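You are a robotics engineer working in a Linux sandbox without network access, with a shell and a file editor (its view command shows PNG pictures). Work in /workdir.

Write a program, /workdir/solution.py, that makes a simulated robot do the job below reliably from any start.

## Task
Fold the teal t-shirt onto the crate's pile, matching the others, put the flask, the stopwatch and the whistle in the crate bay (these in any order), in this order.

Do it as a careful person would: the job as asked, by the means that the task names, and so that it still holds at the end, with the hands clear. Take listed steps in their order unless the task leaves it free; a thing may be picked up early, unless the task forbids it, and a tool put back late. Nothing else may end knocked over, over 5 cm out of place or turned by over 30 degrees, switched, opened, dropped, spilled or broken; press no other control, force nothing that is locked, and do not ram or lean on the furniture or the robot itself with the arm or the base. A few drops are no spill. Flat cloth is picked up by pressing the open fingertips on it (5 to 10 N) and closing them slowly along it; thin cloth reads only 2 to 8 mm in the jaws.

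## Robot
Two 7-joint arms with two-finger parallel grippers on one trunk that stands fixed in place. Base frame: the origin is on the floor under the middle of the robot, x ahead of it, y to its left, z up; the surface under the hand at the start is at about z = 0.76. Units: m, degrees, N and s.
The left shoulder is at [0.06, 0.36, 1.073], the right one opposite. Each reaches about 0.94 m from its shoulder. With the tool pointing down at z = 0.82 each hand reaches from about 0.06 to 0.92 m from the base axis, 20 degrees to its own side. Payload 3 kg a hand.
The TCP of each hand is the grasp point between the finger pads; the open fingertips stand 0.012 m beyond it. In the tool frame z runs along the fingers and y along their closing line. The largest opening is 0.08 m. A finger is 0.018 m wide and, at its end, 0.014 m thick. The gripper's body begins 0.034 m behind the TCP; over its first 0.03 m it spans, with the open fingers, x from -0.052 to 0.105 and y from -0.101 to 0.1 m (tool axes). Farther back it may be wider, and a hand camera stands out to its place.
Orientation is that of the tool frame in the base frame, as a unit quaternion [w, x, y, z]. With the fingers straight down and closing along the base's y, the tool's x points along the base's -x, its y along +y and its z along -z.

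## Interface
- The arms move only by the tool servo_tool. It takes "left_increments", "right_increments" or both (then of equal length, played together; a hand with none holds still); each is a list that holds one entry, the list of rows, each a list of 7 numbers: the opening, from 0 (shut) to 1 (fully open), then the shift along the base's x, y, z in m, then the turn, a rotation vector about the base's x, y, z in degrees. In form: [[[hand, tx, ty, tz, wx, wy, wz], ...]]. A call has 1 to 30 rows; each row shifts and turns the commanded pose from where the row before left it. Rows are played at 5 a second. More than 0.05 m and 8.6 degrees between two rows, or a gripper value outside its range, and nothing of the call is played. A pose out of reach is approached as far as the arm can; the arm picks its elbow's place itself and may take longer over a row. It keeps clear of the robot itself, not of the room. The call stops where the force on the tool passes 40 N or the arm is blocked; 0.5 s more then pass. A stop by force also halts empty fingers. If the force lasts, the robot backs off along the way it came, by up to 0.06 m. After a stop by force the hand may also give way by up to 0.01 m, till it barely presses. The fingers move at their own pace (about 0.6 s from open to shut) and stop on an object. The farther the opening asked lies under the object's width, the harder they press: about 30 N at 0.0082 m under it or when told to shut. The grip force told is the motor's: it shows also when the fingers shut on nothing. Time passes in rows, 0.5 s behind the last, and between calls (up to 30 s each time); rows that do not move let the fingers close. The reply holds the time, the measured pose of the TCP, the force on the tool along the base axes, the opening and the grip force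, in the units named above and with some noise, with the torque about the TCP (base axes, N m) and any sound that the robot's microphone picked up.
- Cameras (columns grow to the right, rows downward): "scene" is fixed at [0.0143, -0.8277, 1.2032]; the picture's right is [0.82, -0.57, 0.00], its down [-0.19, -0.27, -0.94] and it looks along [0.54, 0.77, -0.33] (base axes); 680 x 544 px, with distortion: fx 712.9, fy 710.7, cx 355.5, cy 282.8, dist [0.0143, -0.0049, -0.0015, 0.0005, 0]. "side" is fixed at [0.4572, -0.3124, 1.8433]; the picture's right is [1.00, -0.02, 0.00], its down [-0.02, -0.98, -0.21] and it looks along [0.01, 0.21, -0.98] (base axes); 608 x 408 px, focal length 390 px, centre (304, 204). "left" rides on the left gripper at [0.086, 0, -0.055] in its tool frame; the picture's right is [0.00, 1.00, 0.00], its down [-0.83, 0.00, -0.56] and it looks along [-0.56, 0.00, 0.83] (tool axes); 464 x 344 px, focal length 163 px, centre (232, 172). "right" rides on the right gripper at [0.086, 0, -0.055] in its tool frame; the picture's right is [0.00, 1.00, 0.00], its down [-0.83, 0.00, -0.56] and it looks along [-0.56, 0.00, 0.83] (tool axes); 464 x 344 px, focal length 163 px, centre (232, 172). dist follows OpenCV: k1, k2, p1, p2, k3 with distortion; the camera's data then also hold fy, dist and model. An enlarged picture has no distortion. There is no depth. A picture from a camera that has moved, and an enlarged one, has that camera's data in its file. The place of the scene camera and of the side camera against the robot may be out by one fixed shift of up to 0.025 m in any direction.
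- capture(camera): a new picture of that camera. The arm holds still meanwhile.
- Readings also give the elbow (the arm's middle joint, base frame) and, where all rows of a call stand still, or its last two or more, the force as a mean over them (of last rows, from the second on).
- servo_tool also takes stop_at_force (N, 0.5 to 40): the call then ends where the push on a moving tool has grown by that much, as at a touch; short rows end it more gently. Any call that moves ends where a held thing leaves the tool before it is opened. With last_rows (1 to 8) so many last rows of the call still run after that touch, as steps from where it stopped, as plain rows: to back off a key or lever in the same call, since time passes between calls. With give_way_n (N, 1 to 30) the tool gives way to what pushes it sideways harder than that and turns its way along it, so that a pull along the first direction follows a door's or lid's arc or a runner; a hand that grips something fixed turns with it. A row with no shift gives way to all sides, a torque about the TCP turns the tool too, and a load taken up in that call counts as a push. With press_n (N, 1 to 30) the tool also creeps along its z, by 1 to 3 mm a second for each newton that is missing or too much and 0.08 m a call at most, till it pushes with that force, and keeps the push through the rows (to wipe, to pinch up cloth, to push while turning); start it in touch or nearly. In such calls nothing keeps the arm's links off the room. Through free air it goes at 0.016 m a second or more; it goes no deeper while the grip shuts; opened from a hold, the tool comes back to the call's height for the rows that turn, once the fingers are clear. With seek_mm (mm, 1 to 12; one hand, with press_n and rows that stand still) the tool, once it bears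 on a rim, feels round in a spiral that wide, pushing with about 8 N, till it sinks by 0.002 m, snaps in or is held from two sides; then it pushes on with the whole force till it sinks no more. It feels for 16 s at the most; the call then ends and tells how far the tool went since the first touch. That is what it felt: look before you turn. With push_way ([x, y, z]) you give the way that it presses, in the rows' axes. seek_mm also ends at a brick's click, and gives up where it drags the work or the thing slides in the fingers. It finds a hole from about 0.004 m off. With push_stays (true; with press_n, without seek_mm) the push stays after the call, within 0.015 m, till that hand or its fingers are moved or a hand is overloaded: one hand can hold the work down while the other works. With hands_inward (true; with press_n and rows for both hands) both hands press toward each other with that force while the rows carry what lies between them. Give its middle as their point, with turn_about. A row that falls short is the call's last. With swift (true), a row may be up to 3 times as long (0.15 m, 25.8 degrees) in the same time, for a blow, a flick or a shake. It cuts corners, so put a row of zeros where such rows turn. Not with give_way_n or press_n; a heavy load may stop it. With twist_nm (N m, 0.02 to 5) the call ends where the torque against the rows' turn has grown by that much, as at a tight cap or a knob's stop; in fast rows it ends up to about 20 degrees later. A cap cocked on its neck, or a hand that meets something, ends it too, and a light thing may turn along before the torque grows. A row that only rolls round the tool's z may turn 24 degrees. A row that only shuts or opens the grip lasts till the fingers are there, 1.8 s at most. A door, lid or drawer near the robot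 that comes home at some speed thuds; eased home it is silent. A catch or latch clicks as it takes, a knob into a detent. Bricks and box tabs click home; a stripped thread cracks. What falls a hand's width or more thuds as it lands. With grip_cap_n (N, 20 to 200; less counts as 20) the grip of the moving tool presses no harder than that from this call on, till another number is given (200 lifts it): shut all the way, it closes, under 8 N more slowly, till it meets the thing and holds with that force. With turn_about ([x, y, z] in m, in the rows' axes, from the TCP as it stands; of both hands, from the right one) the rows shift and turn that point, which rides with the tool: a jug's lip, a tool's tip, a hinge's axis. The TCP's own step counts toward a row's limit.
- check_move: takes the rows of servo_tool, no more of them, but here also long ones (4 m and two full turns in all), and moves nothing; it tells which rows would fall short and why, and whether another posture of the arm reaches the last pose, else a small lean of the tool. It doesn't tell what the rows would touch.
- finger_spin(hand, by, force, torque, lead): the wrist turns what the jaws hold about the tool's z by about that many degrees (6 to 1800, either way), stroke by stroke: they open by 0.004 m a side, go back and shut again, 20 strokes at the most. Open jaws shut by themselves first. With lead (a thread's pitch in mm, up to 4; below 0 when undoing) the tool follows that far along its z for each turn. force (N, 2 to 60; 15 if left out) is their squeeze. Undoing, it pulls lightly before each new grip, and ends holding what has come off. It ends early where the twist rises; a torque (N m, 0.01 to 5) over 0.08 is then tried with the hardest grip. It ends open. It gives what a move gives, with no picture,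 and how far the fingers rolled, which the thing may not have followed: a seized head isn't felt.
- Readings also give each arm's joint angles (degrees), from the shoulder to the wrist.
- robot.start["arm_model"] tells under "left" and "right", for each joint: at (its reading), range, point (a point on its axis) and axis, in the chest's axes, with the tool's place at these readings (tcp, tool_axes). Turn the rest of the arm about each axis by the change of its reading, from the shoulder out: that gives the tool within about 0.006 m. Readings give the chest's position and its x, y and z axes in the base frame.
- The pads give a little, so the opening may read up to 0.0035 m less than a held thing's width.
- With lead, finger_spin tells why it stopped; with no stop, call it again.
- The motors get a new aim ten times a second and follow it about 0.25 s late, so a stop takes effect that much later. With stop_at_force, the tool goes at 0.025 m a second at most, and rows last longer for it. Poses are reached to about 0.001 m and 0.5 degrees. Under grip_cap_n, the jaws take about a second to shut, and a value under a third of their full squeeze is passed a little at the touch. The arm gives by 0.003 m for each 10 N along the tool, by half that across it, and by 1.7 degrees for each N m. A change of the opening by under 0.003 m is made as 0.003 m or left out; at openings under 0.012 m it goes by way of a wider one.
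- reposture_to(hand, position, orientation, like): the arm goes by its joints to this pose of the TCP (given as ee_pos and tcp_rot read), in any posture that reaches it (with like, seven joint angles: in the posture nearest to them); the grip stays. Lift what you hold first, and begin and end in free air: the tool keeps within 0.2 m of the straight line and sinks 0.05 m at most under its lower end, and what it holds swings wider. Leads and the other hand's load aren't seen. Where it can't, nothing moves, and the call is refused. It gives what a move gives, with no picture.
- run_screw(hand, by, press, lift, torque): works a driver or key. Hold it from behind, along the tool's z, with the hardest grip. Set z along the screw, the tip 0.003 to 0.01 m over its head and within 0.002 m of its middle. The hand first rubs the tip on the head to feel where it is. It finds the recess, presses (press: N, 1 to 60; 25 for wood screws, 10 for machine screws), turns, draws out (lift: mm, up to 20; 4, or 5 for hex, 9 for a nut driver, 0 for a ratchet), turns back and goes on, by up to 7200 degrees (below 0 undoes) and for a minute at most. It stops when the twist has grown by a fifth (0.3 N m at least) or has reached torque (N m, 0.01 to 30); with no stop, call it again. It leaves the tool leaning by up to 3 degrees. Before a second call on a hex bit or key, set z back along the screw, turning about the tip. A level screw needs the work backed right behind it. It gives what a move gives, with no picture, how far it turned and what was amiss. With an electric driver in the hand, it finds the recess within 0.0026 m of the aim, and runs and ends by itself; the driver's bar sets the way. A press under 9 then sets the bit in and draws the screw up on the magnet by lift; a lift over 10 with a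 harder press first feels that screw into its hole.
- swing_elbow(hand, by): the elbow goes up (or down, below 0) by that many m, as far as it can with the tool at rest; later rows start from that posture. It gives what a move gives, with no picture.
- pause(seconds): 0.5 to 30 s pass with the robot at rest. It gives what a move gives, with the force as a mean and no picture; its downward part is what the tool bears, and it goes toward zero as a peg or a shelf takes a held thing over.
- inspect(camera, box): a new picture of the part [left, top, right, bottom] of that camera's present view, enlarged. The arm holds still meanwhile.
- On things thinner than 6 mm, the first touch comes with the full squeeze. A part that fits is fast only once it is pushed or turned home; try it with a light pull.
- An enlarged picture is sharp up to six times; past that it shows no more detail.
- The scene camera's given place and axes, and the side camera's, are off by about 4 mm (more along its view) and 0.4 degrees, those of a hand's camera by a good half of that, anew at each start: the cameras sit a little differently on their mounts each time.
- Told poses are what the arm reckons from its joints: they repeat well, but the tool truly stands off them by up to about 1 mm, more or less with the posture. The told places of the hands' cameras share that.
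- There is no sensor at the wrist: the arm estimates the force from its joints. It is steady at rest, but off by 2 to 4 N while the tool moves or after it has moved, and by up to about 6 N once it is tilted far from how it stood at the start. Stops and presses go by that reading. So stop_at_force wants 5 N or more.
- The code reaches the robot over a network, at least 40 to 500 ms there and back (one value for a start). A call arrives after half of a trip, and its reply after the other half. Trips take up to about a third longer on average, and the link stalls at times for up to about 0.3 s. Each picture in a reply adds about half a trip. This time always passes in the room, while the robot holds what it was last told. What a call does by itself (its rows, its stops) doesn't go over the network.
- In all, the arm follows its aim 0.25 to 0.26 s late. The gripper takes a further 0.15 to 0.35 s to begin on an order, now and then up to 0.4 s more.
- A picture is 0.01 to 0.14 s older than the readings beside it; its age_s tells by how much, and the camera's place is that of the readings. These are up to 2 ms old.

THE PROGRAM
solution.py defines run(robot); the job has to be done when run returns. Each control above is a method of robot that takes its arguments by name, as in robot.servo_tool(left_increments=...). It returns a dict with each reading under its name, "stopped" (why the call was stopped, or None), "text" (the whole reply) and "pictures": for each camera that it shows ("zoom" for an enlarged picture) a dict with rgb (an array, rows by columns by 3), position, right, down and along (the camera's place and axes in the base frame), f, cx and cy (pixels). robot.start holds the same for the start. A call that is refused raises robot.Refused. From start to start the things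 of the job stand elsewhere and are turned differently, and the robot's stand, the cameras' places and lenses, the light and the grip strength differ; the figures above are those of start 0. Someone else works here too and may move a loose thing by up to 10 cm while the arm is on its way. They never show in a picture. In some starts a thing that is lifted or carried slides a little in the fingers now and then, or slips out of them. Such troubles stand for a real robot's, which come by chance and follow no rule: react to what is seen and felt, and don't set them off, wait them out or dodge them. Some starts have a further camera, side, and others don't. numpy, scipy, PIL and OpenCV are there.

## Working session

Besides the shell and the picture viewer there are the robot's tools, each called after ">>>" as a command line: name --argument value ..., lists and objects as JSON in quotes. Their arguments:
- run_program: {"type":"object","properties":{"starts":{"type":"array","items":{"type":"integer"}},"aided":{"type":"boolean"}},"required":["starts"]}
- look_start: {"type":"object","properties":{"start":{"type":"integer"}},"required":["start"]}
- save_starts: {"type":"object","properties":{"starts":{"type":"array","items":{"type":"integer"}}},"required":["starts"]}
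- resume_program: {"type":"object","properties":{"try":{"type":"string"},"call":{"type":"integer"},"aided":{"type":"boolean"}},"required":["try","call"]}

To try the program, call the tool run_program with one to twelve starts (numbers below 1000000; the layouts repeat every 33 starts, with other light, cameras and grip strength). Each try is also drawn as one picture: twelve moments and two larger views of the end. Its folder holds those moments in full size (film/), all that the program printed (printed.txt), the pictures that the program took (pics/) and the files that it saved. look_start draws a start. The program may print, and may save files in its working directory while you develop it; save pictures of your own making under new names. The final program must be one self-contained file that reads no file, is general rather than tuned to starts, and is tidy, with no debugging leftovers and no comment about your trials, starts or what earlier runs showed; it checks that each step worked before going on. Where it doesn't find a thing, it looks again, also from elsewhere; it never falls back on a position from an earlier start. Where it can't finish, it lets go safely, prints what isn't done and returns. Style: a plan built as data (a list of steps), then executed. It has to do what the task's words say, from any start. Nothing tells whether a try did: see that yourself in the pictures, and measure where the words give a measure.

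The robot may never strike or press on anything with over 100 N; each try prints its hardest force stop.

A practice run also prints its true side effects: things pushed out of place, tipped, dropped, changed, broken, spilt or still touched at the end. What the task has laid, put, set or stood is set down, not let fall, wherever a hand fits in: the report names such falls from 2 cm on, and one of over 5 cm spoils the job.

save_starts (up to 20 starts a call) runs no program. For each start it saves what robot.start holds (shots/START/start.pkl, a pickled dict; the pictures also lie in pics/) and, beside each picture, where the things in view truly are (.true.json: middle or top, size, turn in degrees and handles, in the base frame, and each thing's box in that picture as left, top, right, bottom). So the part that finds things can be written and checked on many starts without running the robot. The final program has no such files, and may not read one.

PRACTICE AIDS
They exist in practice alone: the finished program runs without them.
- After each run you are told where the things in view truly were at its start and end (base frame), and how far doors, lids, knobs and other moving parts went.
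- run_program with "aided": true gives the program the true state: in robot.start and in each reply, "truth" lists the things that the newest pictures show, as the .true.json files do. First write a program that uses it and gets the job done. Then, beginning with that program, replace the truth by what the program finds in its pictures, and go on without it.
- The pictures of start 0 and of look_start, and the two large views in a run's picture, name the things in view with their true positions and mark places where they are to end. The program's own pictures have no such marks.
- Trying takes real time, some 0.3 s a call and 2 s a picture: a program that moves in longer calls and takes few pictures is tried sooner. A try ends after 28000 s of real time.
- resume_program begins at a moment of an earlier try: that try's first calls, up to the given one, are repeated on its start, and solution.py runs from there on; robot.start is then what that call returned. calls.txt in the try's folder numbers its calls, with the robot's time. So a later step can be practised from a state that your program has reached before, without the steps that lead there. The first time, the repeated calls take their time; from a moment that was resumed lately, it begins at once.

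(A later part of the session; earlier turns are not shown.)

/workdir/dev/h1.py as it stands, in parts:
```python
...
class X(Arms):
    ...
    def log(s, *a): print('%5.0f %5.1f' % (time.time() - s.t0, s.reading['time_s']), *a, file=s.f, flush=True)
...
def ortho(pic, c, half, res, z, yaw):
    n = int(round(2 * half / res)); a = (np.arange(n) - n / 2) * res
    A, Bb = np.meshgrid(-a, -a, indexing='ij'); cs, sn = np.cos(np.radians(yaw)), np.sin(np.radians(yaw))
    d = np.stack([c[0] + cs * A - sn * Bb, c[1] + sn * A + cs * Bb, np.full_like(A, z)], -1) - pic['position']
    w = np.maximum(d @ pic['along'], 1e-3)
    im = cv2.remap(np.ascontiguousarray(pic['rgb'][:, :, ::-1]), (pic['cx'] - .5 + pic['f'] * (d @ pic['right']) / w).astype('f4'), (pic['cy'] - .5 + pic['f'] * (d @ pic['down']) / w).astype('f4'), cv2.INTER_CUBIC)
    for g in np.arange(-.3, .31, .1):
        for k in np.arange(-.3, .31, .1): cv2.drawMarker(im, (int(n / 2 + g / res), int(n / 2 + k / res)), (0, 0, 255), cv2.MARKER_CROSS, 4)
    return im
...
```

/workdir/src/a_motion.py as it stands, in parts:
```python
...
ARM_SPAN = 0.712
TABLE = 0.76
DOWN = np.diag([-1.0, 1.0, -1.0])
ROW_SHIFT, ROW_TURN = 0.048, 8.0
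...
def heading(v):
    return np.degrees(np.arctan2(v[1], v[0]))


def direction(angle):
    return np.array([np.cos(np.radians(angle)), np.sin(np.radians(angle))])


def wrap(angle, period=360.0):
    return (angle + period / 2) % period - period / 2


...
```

View /workdir/tmp/a.png

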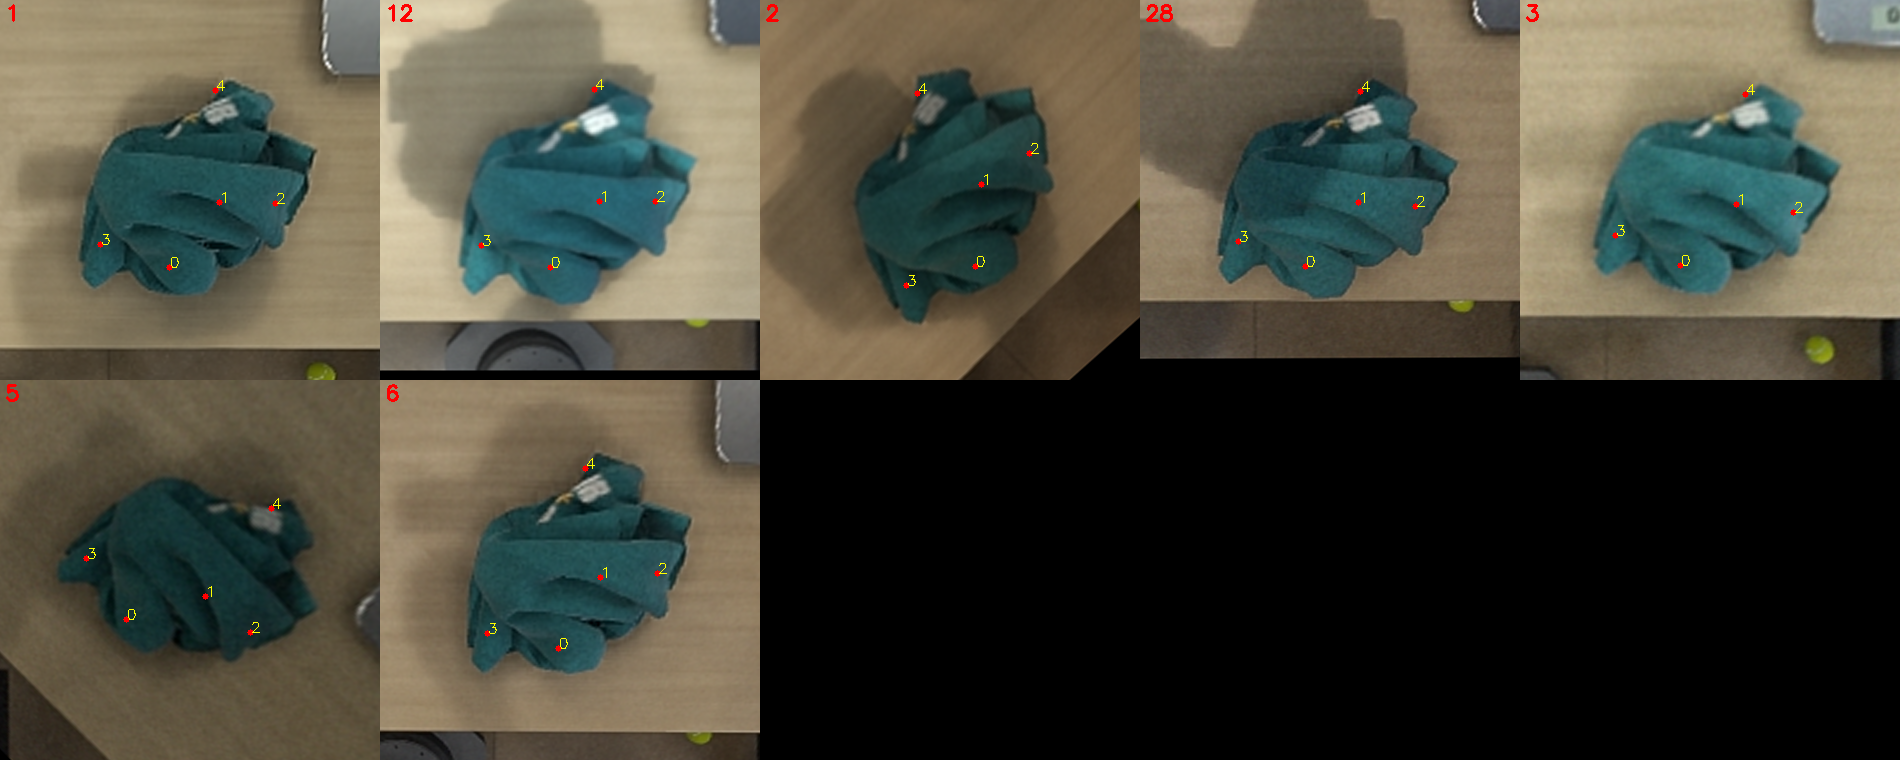

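View /workdir/tmp/b.png

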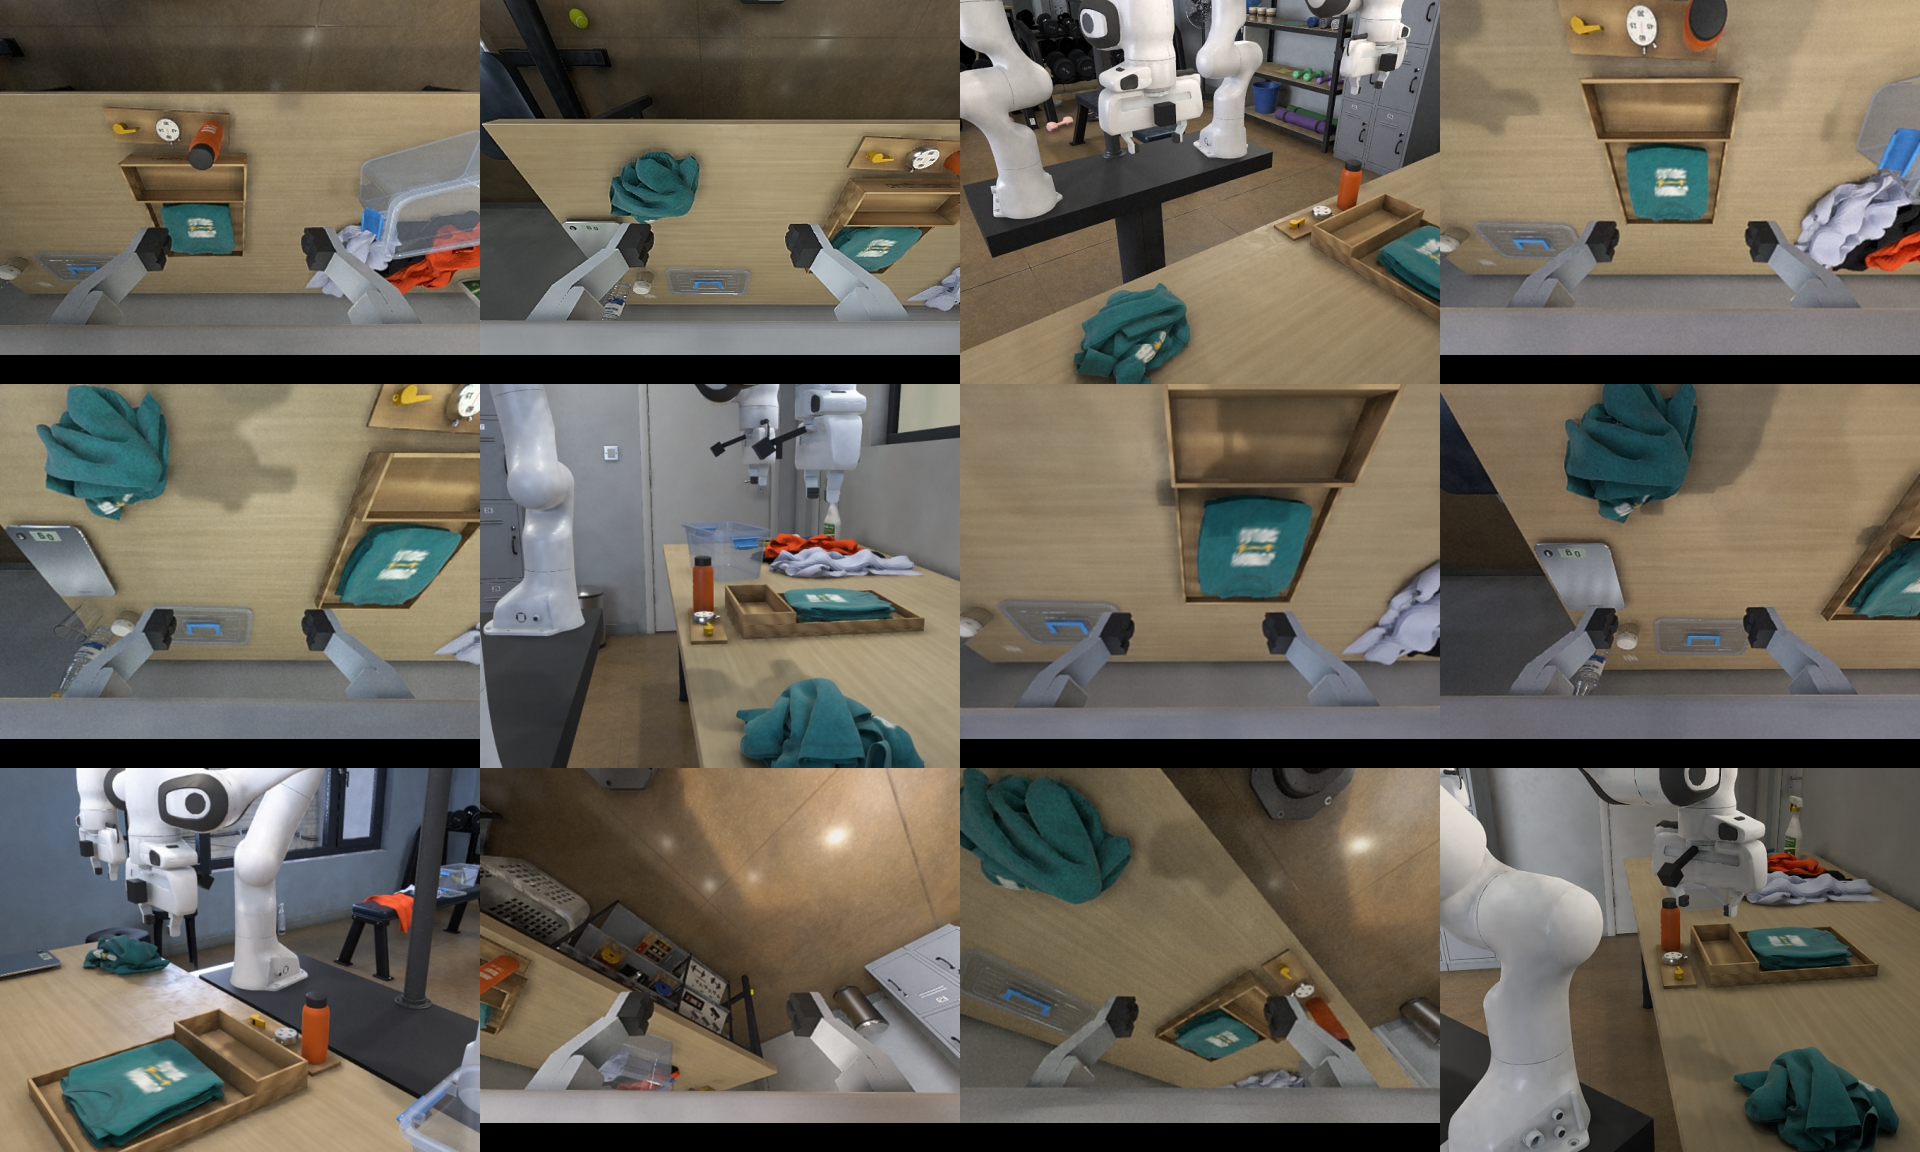

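```bash
cd /workdir && cat > /tmp/p.py <<'EOF'
import sys,glob,pickle,numpy as np,cv2
sys.path.insert(0,'dev'); from vis import *
ims=[]
for s in (1,6,14,5):
    for f in sorted(glob.glob(f'runs/004_start{s}/0[1234]*.pkl')):
        d=pickle.load(open(f,'rb')); ims.append(d['pic']['rgb'][:,:,::-1])
    print(s,[(t['name'],t.get('centre',t.get('top')),t.get('yaw')) for t in d['truth'] if t['name'] in('flask','whistle','stopwatch','crate bay')])
cv2.imwrite('tmp/a.png',np.vstack([np.hstack(ims[i:i+4]) for i in range(0,len(ims),4)]))
EOF
python3 /tmp/p.py; sed -n '/^def survey/,/^def two/p' runs/004_start8/solution.py | head -30
```

```text
1 [('flask', [0.623, 0.324, 0.836], -101.0), ('crate bay', [0.736, 0.26, 0.768], -90.0), ('stopwatch', [0.62, 0.234, 0.778], -93.0), ('whistle', [0.611, 0.145, 0.778], -81.0)]
6 [('flask', [0.467, 0.251, 0.836], 83.0), ('crate bay', [0.586, 0.31, 0.768], -90.0), ('stopwatch', [0.464, 0.341, 0.778], 91.0), ('whistle', [0.466, 0.43, 0.778], 103.0)]
14 [('flask', [0.275, 0.193, 0.836], -98.0), ('crate bay', [0.387, 0.108, 0.768], -89.0), ('stopwatch', [0.276, 0.103, 0.778], -90.0), ('whistle', [0.273, 0.013, 0.778], -78.0)]
5 [('flask', [0.687, -0.12, 0.836], -145.0), ('crate bay', [0.704, -0.266, 0.768], -135.0), ('stopwatch', [0.622, -0.183, 0.778], -137.0), ('whistle', [0.555, -0.241, 0.778], -125.0)]
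def survey(b, robot):
    bay = truth(robot.start, 'crate bay'); o = np.array(bay['top']); W = rz(bay['yaw'] + 90)
    for k, rows in enumerate([[[0.0, 0, 0, 0, 0, 0, 0]], [[1.0, 0, 0, 0, 0, 0, 0]], [[0.5, 0, 0, 0.001, 0, 0, 0]], [[0.5, 0, 0, 0, 0, 0, 0]] * 5, [[0.5 - 0.1 * i, 0, 0, 0, 0, 0, 0] for i in range(6)], [[1.0, 0, 0, 0.01, 0, 0, 0]] * 5, [[1.0, 0, 0, -0.01, 0, 0, 0]] * 5]):
        b.play({'left': rows}, 'timing%d' % k)
    b.move(left=([0.45, 0.33, 1.3], ry(10) @ DOWN), right=([0.45, -0.33, 1.3], ry(10) @ DOWN), step=0.05)
    b.capture('left'); b.capture('right')
    sh = {'left': np.array([0.06, 0.36, 1.073]), 'right': np.array([0.06, -0.36, 1.073])}
    for name, q in (('bay', o + W @ [-0.05, 0, 0]), ('free', o + W @ [0.05, -0.5, 0])):
        h = min(sh, key=lambda k: np.linalg.norm(sh[k] - q))
        home = b.pos(h), b.rot(h)
        b.move(**{h: ([q[0], q[1], 1.12], W @ ry(15) @ DOWN)}, step=0.05)
        p = b.capture(h); u = project(p, q)
        b.inspect(h, [u[0] - 116, u[1] - 86, u[0] + 116, u[1] + 86])
        b.move(**{h: home}, step=0.05)

def run(robot):
    b = Bot(robot); s = which(robot)
    print('start', s, 'wall', time.time(), os.getcwd(), os.cpu_count())
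    {8: two_sleeves, 9: one_sleeve}.get(s, survey)(b, robot)
    print('end wall', time.time())
```

View /workdir/tmp/a.png

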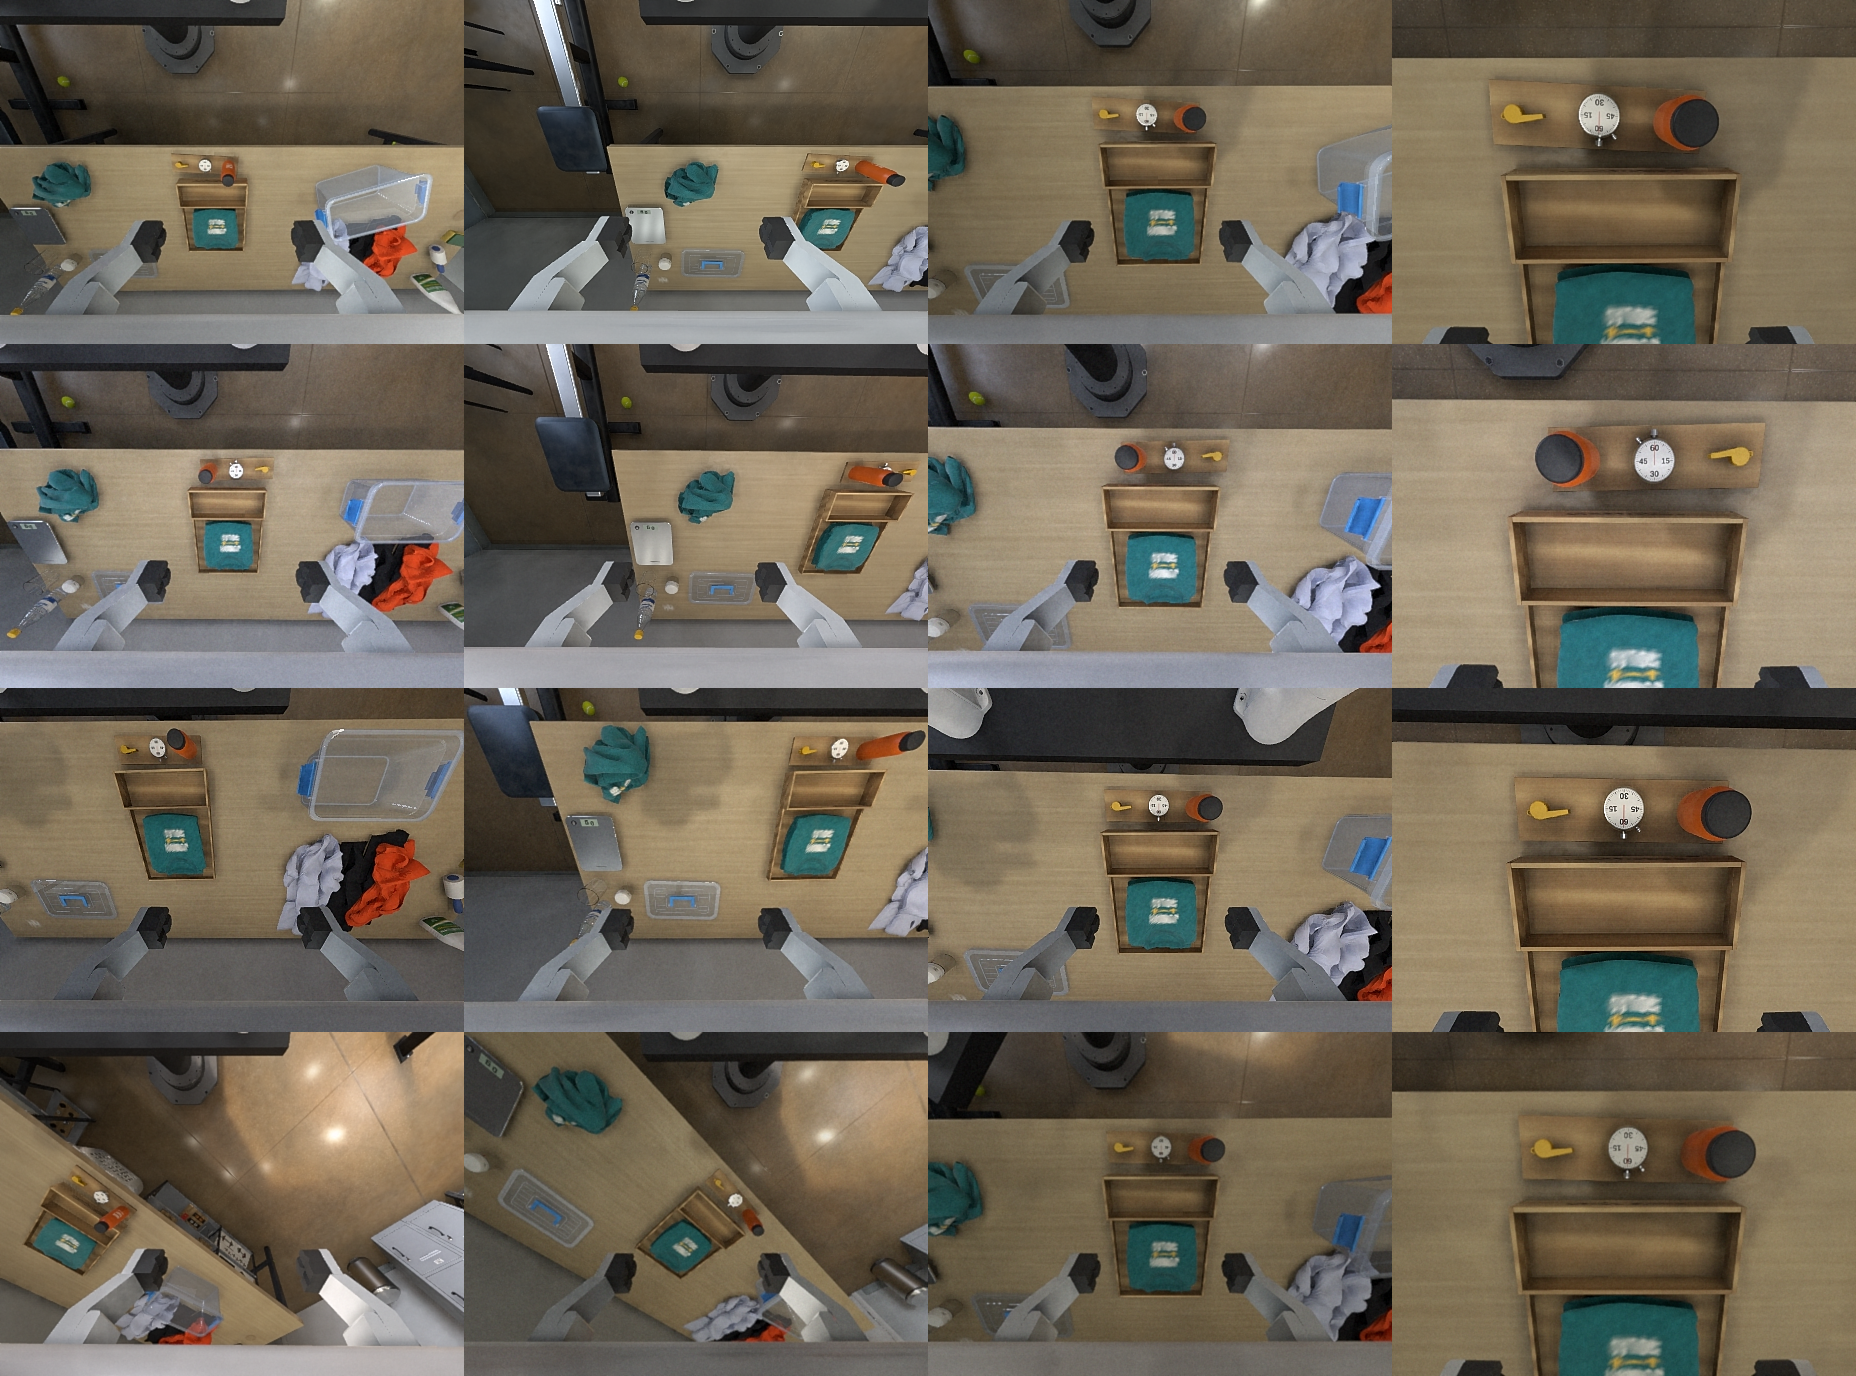

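```bash
cd /workdir && cat > src/b_vision.py <<'EOF'


class Frame:
    """A frame on the table: x leads away from the robot's side, y to the left."""

    def __init__(self, origin, yaw):
        self.origin, self.yaw = np.array(origin[:2], float), float(yaw)
        self.x, self.y = direction(yaw), direction(yaw + 90)

    def world(self, x, y):
        return self.origin + np.multiply.outer(x, self.x) + np.multiply.outer(y, self.y)

    def local(self, xy):
        d = np.asarray(xy, float)[..., :2] - self.origin
        return np.stack([d @ self.x, d @ self.y], -1)

    def moved(self, x, y, turn=0.0):
        return Frame(self.world(x, y), self.yaw + turn)


class View:
    """A picture of a hand camera, taken with the fingers open."""

    def __init__(self, picture):
        self.camera = picture
        self.rgb = cv2.GaussianBlur(picture['rgb'].astype(np.float32), (0, 0), 0.6) + 1.0
        rows, columns = np.indices(self.rgb.shape[:2]) + 0.5
        across, down = (columns - picture['cx']) / picture['f'], (rows - picture['cy']) / picture['f']
        self.clear = (down < 0.24) | ((abs(across) < 0.33) & (down < 0.8))
        self.rays = across[..., None] * picture['right'] + down[..., None] * picture['down'] + picture['along']
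        self.light = np.log(self.rgb.mean(-1))

    def pixel(self, xy, z):
        c = self.camera
        d = np.concatenate([xy, np.broadcast_to(z, xy.shape[:-1])[..., None]], -1) - c['position']
        depth = np.maximum(d @ c['along'], 1e-3)
        return np.stack([c['cx'] + c['f'] * (d @ c['right']) / depth, c['cy'] + c['f'] * (d @ c['down']) / depth], -1) - 0.5

    def sample(self, image, xy, z, outside=0.0):
        """The image's values at these points of the level z."""
        at = self.pixel(xy, z)
        return ndimage.map_coordinates(image.astype(np.float32), [at[..., 1], at[..., 0]], order=1, cval=outside)

    def colour(self, name):
        """Mask of the pixels of a colour."""
        r, g, b = np.moveaxis(self.rgb, -1, 0)
        if name == 'teal':
            mask = ((g + b) / 2 - r > 0.08 * (g + b) + 3) & (b < 1.3 * g + 4) & (b > 0.7 * g)
        elif name == 'orange':
            mask = (r > 1.75 * g) & (r > 2.5 * b) & (r > 60)
        elif name == 'yellow':
            mask = (g > 0.62 * r) & (g < r) & (b < 0.47 * g) & (g > 0.7 * np.median(g))
        else:
            wood = np.median(self.rgb[self.clear & (r > 1.1 * b) & (r >= np.median(r))], 0)
            mask = (b > 1.22 * wood[2]) & (b / r > 1.2 * wood[2] / wood[0])
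        return mask & self.clear

    def patches(self, name, z, centre, radius, cell=0.002, least=2):
        """The patches of a colour on the level z near a place, largest first, each as an array of points."""
        steps = np.arange(-radius, radius, cell)
        grid = centre + np.stack(np.meshgrid(steps, steps, indexing='ij'), -1)
        mask = ndimage.binary_fill_holes(self.sample(self.colour(name), grid, z) > 0.5)
        labels, count = ndimage.label(ndimage.binary_opening(mask, iterations=least))
        return sorted((grid[labels == k + 1] for k in range(count)), key=len, reverse=True)


def rectangle(points):
    """Frame at the middle of the smallest rectangle round the points, and that rectangle's sides."""
    centre, sides, angle = cv2.minAreaRect(points.astype(np.float32))
    return Frame(centre, angle), np.array(sides)


def rim_score(view, frame, shifts):
    """How well the crate's light rim shows if its bay lies at the frame, moved by each of the shifts."""
    near, far, side = -0.053, 0.341, 0.137
    lines = [((near, -side), (near, side), BAY_RIM), ((-near, -side), (-near, side), BAY_RIM), ((far, -side), (far, side), LOW_RIM)]
    for y in (-side, side):
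        lines += [((near, y), (-near, y), BAY_RIM), ((0.08, y), (far, y), LOW_RIM)]
    total = []
    for a, b, z in lines:
        a, b = frame.world(*a), frame.world(*b)
        points = np.linspace(a, b, int(np.linalg.norm(b - a) / 0.012)) + shifts[:, None]
        aside = 0.0055 * direction(heading(b - a) + 90)
        on, left, right = (view.sample(view.light, points + k * aside, z, np.nan) for k in (0, 1, -1))
        total.append(np.nan_to_num(np.clip(on - (left + right) / 2, -0.2, 0.2)))
    return np.concatenate(total, 1).mean(1)


def fit_crate(view, guess):
    """The bay's frame near a guess, and its score."""
    for span, step, turns in ((0.036, 0.004, range(-9, 10, 3)), (0.005, 0.001, np.arange(-2, 2.1, 0.5))):
        steps = np.arange(-span, span + 1e-6, step)
        shifts = np.stack(np.meshgrid(steps, steps), -1).reshape(-1, 2)
        frames = [guess.moved(0.15, 0, turn).moved(-0.15, 0) for turn in turns]
        scores = np.array([rim_score(view, frame, shifts) for frame in frames])
        i, k = np.unravel_index(scores.argmax(), scores.shape)
        guess = Frame(frames[i].origin + shifts[k], frames[i].yaw)
    return guess, scores.max()


def find_crate(view, centre, radius, known=None):
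    """The bay's frame and its score, from the teal patches that could be the pile; None if no rim shows."""
    guesses = [known] if known else []
    for patch in view.patches('teal', PILE_TOP, centre, radius, 0.004)[:4]:
        if 0.03 < len(patch) * 0.004 ** 2 < 0.1:
            frame = rectangle(patch)[0]
            guesses += [frame.moved(0, 0, turn).moved(-PILE_AHEAD, 0) for turn in (0, 90, 180, 270)]
    fits = [fit_crate(view, g) for g in guesses if g.x @ (g.origin - [0.06, 0.0]) > 0]
    best = max(fits, key=lambda fit: fit[1], default=(None, 0.0))
    return (Frame(best[0].origin, wrap(best[0].yaw)), best[1]) if best[1] > 0.055 else None


def find_table_edge(view, bay):
    """A frame on the table's near edge, in front of the bay."""
    along, out, best = np.linspace(-0.4, 0.3, 70), np.arange(-0.34, -0.07, 0.002), (0.0, None)
    for turn in np.arange(-8, 8.1, 0.5):
        frame = bay.moved(0, 0, turn)
        grid = frame.world(*np.meshgrid(out, along, indexing='ij'))
        colours = np.stack([view.sample(np.log(view.rgb[..., k]), grid, TABLE, np.nan) for k in range(3)], -1)
        step = np.percentile(np.nan_to_num(np.linalg.norm(colours[4:] - colours[:-4], axis=-1)), [35, 50, 65], axis=1).mean(0)
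        strong = np.flatnonzero(step > 0.6 * step.max())
        inner = strong[strong > strong.max() - 5]
        if step[inner].max() > best[0]:
            best = step[inner].max(), frame.moved(np.average(out[2:-2][inner], weights=step[inner]), 0)
    return best[1] if best[0] > 0.1 else None
EOF
python3 - <<'EOF'
s=open('/workdir/src/a_motion.py').read()
if 'BAY_RIM' not in s:
    s=s.replace("TABLE = 0.76\n","TABLE, BAY_FLOOR, BAY_RIM, LOW_RIM, PILE_TOP = 0.76, 0.768, 0.815, 0.79, 0.809\nPILE_AHEAD = 0.196\n")
    open('/workdir/src/a_motion.py','w').write(s)
EOF
cat > dev/t_crate.py <<'EOF'
import glob,pickle,time
exec(open('src/a_motion.py').read()+open('src/b_vision.py').read())
for s in (1,12,14,2,25,27,28,3,5,6):
    fs=sorted(glob.glob(f'runs/004_start{s}/0[123]*.pkl')); D=[pickle.load(open(f,'rb')) for f in fs]
    bay=[t for d in D for t in d['truth'] if t['name']=='crate bay'][0]; T=Frame(bay['top'],bay['yaw']+90); out=[]
    for d in D:
        t=time.time(); v=View(d['pic']); r=find_crate(v,np.array([0.6,0.0]),1.0)
        out.append('none' if r is None else '%s %4.1f s%.3f'%((T.local(r[0].origin)*1000).round(),r[0].yaw-T.yaw,r[1]))
    e=find_table_edge(v,r[0]); print(s,' | '.join(out),'edge',T.local(e.origin).round(3),round(e.yaw-T.yaw,1),'%.1fs'%(time.time()-t))
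for z in (0.78,0.785,0.79,0.795,0.8):
    LOW_RIM=z; print(z,[round(fit_crate(View(d['pic']),T)[1],3) for d in D])
EOF
python3 dev/t_crate.py
```

```text
1 [ 0. -8.]  0.5 s0.156 | none | [ 1. -5.]  0.5 s0.181 edge [-0.187 -0.007] 0.5 0.3s
12 none | none | [-2.  2.]  0.5 s0.158 edge [-0.192  0.   ] 0.5 0.3s
14 [0. 1.] -0.1 s0.184 | [ 1. -3.]  0.5 s0.180 | [2. 0.]  0.5 s0.181 edge [-0.214 -0.002] 0.5 0.2s
2 [-1.  4.]  0.0 s0.168 | none | [1. 4.]  0.0 s0.179 edge [-0.186  0.004] 0.0 0.3s
25 none | [-2. -2.]  0.5 s0.082 | [ 2. -1.]  0.5 s0.159 edge [-0.186 -0.003] 0.5 0.3s
27 [ 0. -7.]  0.5 s0.173 | [ 0. -3.]  0.5 s0.174 | [-1. -3.]  0.0 s0.178 edge [-0.209 -0.003] 0.0 0.2s
28 [ 1. -5.]  0.5 s0.178 | [-1.  2.]  0.0 s0.174 | [0. 3.] -0.2 s0.180 edge [-0.186  0.002] 0.3 0.2s
3 [-1. -5.]  0.0 s0.135 | [ -433. -1034.] -3.5 s0.056 | [-1. -5.]  0.0 s0.182 edge [-0.188 -0.005] 0.0 0.3s
5 none | [-1.  4.]  0.0 s0.143 | [-0.  2.]  0.5 s0.180 edge [-0.184  0.001] 0.5 0.3s
6 [-0.  2.]  0.0 s0.161 | [-23.  -6.]  0.0 s0.102 | [-1.  2.]  0.0 s0.181 edge [-0.188  0.002] 0.0 0.3s
0.78 [np.float32(0.083), np.float32(0.106), np.float32(0.067)]
0.785 [np.float32(0.13), np.float32(0.143), np.float32(0.157)]
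0.79 [np.float32(0.161), np.float32(0.16), np.float32(0.181)]
0.795 [np.float32(0.155), np.float32(0.143), np.float32(0.166)]
0.8 [np.float32(0.127), np.float32(0.109), np.float32(0.121)]
```

```bash
cd /workdir && cat >> src/b_vision.py <<'EOF'


def flask_overlap(view, orange, xy, foot):
    """Share of the orange pixels round an upright flask at xy that its body would explain, and the reverse."""
    ring = direction(np.arange(0, 360, 15)).T
    shapes = [np.concatenate([view.pixel(xy + radius * ring, foot + z) for z in levels])
              for radius, levels in ((0.025, (0.0, 0.108)), (0.021, (0.116, FLASK_HEIGHT)))]
    corner = np.maximum(shapes[0].min(0) - 15, 0).astype(int)
    seen = orange[corner[1]:int(max(shapes[0][:, 1].max(), 0)) + 15, corner[0]:int(max(shapes[0][:, 0].max(), 0)) + 15]
    if not seen.any():
        return 0.0
    drawn = np.zeros(seen.shape, np.uint8)
    for shape, value in zip(shapes, (255, 0)):
        cv2.fillConvexPoly(drawn, cv2.convexHull(np.int32((shape - corner) * 16)), value, cv2.LINE_AA, 4)
    both = (drawn / 255.0)[seen].sum()
    return both / (drawn.sum() / 255.0 + seen.sum() - both)


def find_flask(view, centre, radius):
    """Place of the upright flask; being round, it has no direction."""
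    orange, best = ndimage.binary_closing(view.colour('orange'), iterations=2), (0.42, None)
    for patch in view.patches('orange', BOARD + 0.05, centre, radius + 0.05, least=1)[:4]:
        xy = patch.mean(0)
        for span in (0.03, 0.008, 0.002):
            steps = np.linspace(-span, span, 7)
            score, x, y = max((flask_overlap(view, orange, xy + [x, y], BOARD), x, y) for x in steps for y in steps)
            xy = xy + [x, y]
        if score > best[0]:
            best = score, (xy, None)
    return best[1]


def find_stopwatch(view, centre, radius):
    """Middle of the stopwatch's white face, and the direction of its crown."""
    for patch in view.patches('white', BOARD + 0.017, centre, radius + 0.03, 0.001, 4):
        frame, sides = rectangle(patch)
        if 0.04 < sides.min() and sides.max() < 0.064 and 0.7 < len(patch) * 1e-6 / sides.prod() < 0.9:
            xy, ways = patch.mean(0), direction(np.arange(0, 360, 4)).T
            ring = xy + np.multiply.outer([0.031, 0.033], ways)
            blue = view.sample(np.log(view.rgb[..., 2] / view.rgb[..., 0]), ring, BOARD + 0.01).mean(0)
            grey = np.maximum(blue - ndimage.median_filter(blue, 15, mode='wrap'), 0) ** 2
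            return xy, heading(grey @ ways)
    return None


def find_whistle(view, centre, radius):
    """Middle of the whistle's barrel, and the direction of its mouthpiece."""
    cloth = ndimage.binary_fill_holes(view.colour('teal'))
    for patch in view.patches('yellow', BOARD + 0.013, centre, radius + 0.03, 0.001):
        frame, sides = rectangle(patch)
        if 0.013 < sides.min() < 0.034 and 0.032 < sides.max() < 0.06 and view.sample(cloth, patch, BOARD).mean() < 0.5:
            crowd = (np.linalg.norm(patch[:, None] - patch, axis=-1) < 0.011).sum(1)
            barrel = patch[crowd >= 0.95 * crowd.max()].mean(0)
            along = np.linalg.svd(patch - patch.mean(0), full_matrices=False)[2][0]
            return barrel, heading(along * np.sign(along @ (frame.origin - barrel)))
    return None
EOF
sed -i 's/^PILE_AHEAD = 0.196/BOARD, FLASK_HEIGHT, PILE_AHEAD = 0.769, 0.134, 0.196/' src/a_motion.py
sed -i 's/return (Frame(best\[0\].origin, wrap(best\[0\].yaw)), best\[1\]) if best\[1\] > 0.055 else None/return (Frame(best[0].origin, wrap(best[0].yaw)), best[1]) if best[1] > 0.075 else None/' src/b_vision.py
cat > dev/t_gear.py <<'EOF'
import glob,pickle,time
exec(open('src/a_motion.py').read()+open('src/b_vision.py').read())
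def one(pic,truth,tag):
    v=View(pic); out=[]; T={t['name']:t for t in truth}
    if 'crate bay' not in T: return
    bay=Frame(T['crate bay']['top'],T['crate bay']['yaw']+90); t0=time.time()
    for n,f in (('flask',find_flask),('stopwatch',find_stopwatch),('whistle',find_whistle)):
        if n not in T: out.append('-'); continue
        r=f(v,bay.world(-0.1,0),0.25)
        out.append('NONE' if r is None else '%s %s'%(((r[0]-T[n]['centre'][:2])*1000).round(),'' if r[1] is None else round(wrap(r[1]-T[n]['yaw']))))
    print(tag,' | '.join(out),'%.1fs'%(time.time()-t0))
for s in (1,12,14,2,25,27,28,3,5,6):
    for f in sorted(glob.glob(f'runs/004_start{s}/0[34]*.pkl')):
        d=pickle.load(open(f,'rb')); one(d['pic'],d['truth'],f[9:-4])
import json
for s in range(36):
    p=pickle.load(open(f'shots/{s}/start.pkl','rb'))['pictures']['left']; t=json.load(open(f'shots/{s}/pics/000_left.true.json')); t=t if isinstance(t,list) else t['things']
    if sum(k['name'] in('flask','whistle','stopwatch') for k in t)==3: one(p,t,s)
EOF
python3 dev/t_gear.py
```

```text
start1/03_left [-0.  1.]  | [-5. -4.] 103 | NONE 0.1s
start1/04_zleft [-1. -1.]  | [-5. -4.] 103 | [  2. -16.] 162 0.1s
start12/03_left [-6.  6.]  | [-9.  1.] 91 | NONE 0.1s
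start12/04_zleft [-6.  5.]  | [-9.  1.] 104 | [ -2. -11.] 157 0.1s
start14/03_left [1. 6.]  | [-4.  1.] 90 | NONE 0.1s
start14/04_zleft [0. 5.]  | [-4.  1.] 99 | NONE 0.1s
start2/03_left [-6.  5.]  | [-5. -1.] 104 | [ 7. -4.] 162 0.1s
start2/04_zleft [-3.  3.]  | [-5. -1.] 104 | [ 8. -5.] 163 0.1s
start25/03_right [1. 2.]  | [-3.  2.] 104 | NONE 0.1s
start25/04_zright [0. 1.]  | [-4.  2.] 102 | [ -5. -11.] 161 0.1s
start27/03_left [-0.  3.]  | [-4. -3.] 91 | NONE 0.1s
start27/04_zleft [-0.  1.]  | [-4. -3.] 97 | NONE 0.1s
start28/03_right [-3.  4.]  | [-4.  1.] 109 | NONE 0.1s
start28/04_zright [-2.  3.]  | [-4.  1.] 105 | [  4. -11.] 160 0.1s
start3/03_left [-3. -0.]  | [-6. -4.] 102 | NONE 0.1s
start3/04_zleft [-2. -1.]  | [-6. -4.] 102 | [  1. -16.] 161 0.1s
start5/03_right [5. 3.]  | [1. 4.] 100 | [-1. -8.] 164 0.1s
start5/04_zright [4. 2.]  | [-1.  3.] 101 | [ -4. -11.] 164 0.1s
start6/03_left [-2. -1.]  | [3. 3.] 105 | NONE 0.1s
start6/04_zleft [-1.  0.]  | [3. 3.] 101 | NONE 0.1s
0 [4. 5.]  | [-1.  3.] 93 | NONE 0.1s
1 [ 4. -5.]  | [-4. -5.] 94 | [  5. -19.] 166 0.1s
2 [2. 3.]  | NONE | NONE 0.1s
3 [ 2. -4.]  | [-5. -4.] 91 | [  1. -14.] 171 0.1s
4 [4. 1.]  | [-6.  0.] 107 | [ 2. -9.] 165 0.1s
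5 [-4. -4.]  | NONE | NONE 0.1s
6 [ 2. -0.]  | [3. 2.] 91 | [-6. 13.] 162 0.1s
7 NONE | NONE | NONE 0.1s
8 [-5.  1.]  | [-5.  0.] 122 | [  1. -11.] 162 0.1s
9 NONE | NONE | NONE 0.1s
10 [6. 3.]  | [-1.  2.] 110 | [  7. -11.] 165 0.1s
11 NONE | NONE | NONE 0.1s
12 [9. 3.]  | [-3.  2.] 41 | [-128.  312.] -19 0.1s
13 [ 2. -2.]  | [-7. -0.] 94 | [  1. -10.] 160 0.1s
14 NONE | NONE | NONE 0.1s
15 [0. 0.]  | [3. 3.] 105 | NONE 0.1s
16 [ 0. -5.]  | [-7. -5.] 111 | [  2. -21.] 165 0.1s
17 [6. 2.]  | [-1.  1.] 106 | [  7. -10.] 161 0.1s
18 NONE | NONE | NONE 0.1s
19 [6. 0.]  | [-3. -0.] 90 | [ 2. -7.] 164 0.1s
20 [1. 3.]  | NONE | NONE 0.1s
21 [4. 2.]  | [-4. -1.] 102 | [  3. -13.] 169 0.1s
22 [7. 5.]  | [-3.  3.] 91 | [ 3. -6.] 165 0.1s
23 [8. 2.]  | [-1.  2.] 109 | [ 7. -9.] 167 0.1s
24 [ 1. -1.]  | [-8. -3.] 91 | [-2. -6.] 169 0.1s
25 [ 3. -3.]  | [-6.  1.] 92 | [ -8. -15.] -76 0.1s
26 [ 4. -1.]  | [-4.  1.] 94 | [  3. -12.] 164 0.1s
27 NONE | NONE | NONE 0.1s
28 NONE | NONE | NONE 0.1s
29 NONE | NONE | NONE 0.1s
30 [-2. -4.]  | [-5. -3.] 103 | [  2. -16.] 163 0.1s
31 [-1. -4.]  | [-3. -1.] 103 | [  3. -12.] 163 0.1s
32 [3. 4.]  | [-3.  2.] 105 | [  4. -10.] 163 0.1s
33 [-2.  8.]  | [-7.  4.] 100 | [-1. -6.] 165 0.1s
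34 [8. 2.]  | [-1.  1.] 95 | [  5. -11.] 161 0.1s
35 [-2.  2.]  | NONE | NONE 0.1s
```

```bash
cd /workdir && cat > /tmp/p.py <<'EOF'
import glob,pickle,time
exec(open('src/a_motion.py').read()+open('src/b_vision.py').read())
ims=[]
for s in (1,12,14,2,25,27,28,3,5,6):
    d=pickle.load(open(glob.glob(f'runs/004_start{s}/03*.pkl')[0],'rb')); v=View(d['pic']); T={t['name']:t for t in d['truth']}; bay=Frame(T['crate bay']['top'],T['crate bay']['yaw']+90)
    w=np.array(T['whistle']['centre'][:2]); g=w+np.stack(np.meshgrid(*[np.arange(-.02,.02,.002)]*2),-1).reshape(-1,2)
    C=np.stack([v.sample(v.rgb[...,k],g,0.785) for k in range(3)],-1); y=C[np.argsort(C[:,2]/C[:,1])[:25]].mean(0)
    f=lambda c:'%s g/r %.2f b/g %.2f'%(c.round().astype(int),c[1]/c[0],c[2]/c[1])
    P=lambda p,z: np.array([v.sample(v.rgb[...,k],np.array([p]),z)[0] for k in range(3)])
    print(s,'W',f(y),'| board',f(np.median(C,0)),'| bay',f(P(bay.world(0,0),0.768)),'| table',f(P(bay.world(0,-0.25),0.76)))
EOF
python3 /tmp/p.py
```

```text
1 W [159 126  46] g/r 0.79 b/g 0.36 | board [137 113  63] g/r 0.82 b/g 0.56 | bay [146 120  82] g/r 0.82 b/g 0.69 | table [141 127  96] g/r 0.90 b/g 0.75
12 W [216 193  89] g/r 0.89 b/g 0.46 | board [189 165 102] g/r 0.87 b/g 0.62 | bay [205 180 133] g/r 0.88 b/g 0.74 | table [208 195 160] g/r 0.94 b/g 0.82
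14 W [167 131  50] g/r 0.78 b/g 0.38 | board [147 118  67] g/r 0.80 b/g 0.57 | bay [159 132  90] g/r 0.83 b/g 0.68 | table [168 149 117] g/r 0.89 b/g 0.79
2 W [178 134  48] g/r 0.75 b/g 0.36 | board [148 113  59] g/r 0.76 b/g 0.52 | bay [153 120  79] g/r 0.78 b/g 0.66 | table [153 128  93] g/r 0.84 b/g 0.72
25 W [191 145  58] g/r 0.76 b/g 0.40 | board [148 115  67] g/r 0.78 b/g 0.58 | bay [148 115  81] g/r 0.78 b/g 0.70 | table [155 133 106] g/r 0.86 b/g 0.80
27 W [180 145  64] g/r 0.80 b/g 0.44 | board [148 121  76] g/r 0.82 b/g 0.63 | bay [162 136  98] g/r 0.84 b/g 0.72 | table [117 107  89] g/r 0.91 b/g 0.83
28 W [174 135  48] g/r 0.77 b/g 0.35 | board [154 126  70] g/r 0.82 b/g 0.55 | bay [167 138 100] g/r 0.83 b/g 0.72 | table [161 143 112] g/r 0.89 b/g 0.78
3 W [207 174  65] g/r 0.84 b/g 0.37 | board [161 140  83] g/r 0.87 b/g 0.59 | bay [183 160 115] g/r 0.88 b/g 0.72 | table [191 182 151] g/r 0.95 b/g 0.83
5 W [141 112  41] g/r 0.79 b/g 0.37 | board [118  95  54] g/r 0.81 b/g 0.56 | bay [110  91  60] g/r 0.82 b/g 0.66 | table [121 106  79] g/r 0.88 b/g 0.75
6 W [160 127  56] g/r 0.79 b/g 0.44 | board [125 102  73] g/r 0.82 b/g 0.71 | bay [180 151 111] g/r 0.84 b/g 0.74 | table [181 165 140] g/r 0.91 b/g 0.85
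```

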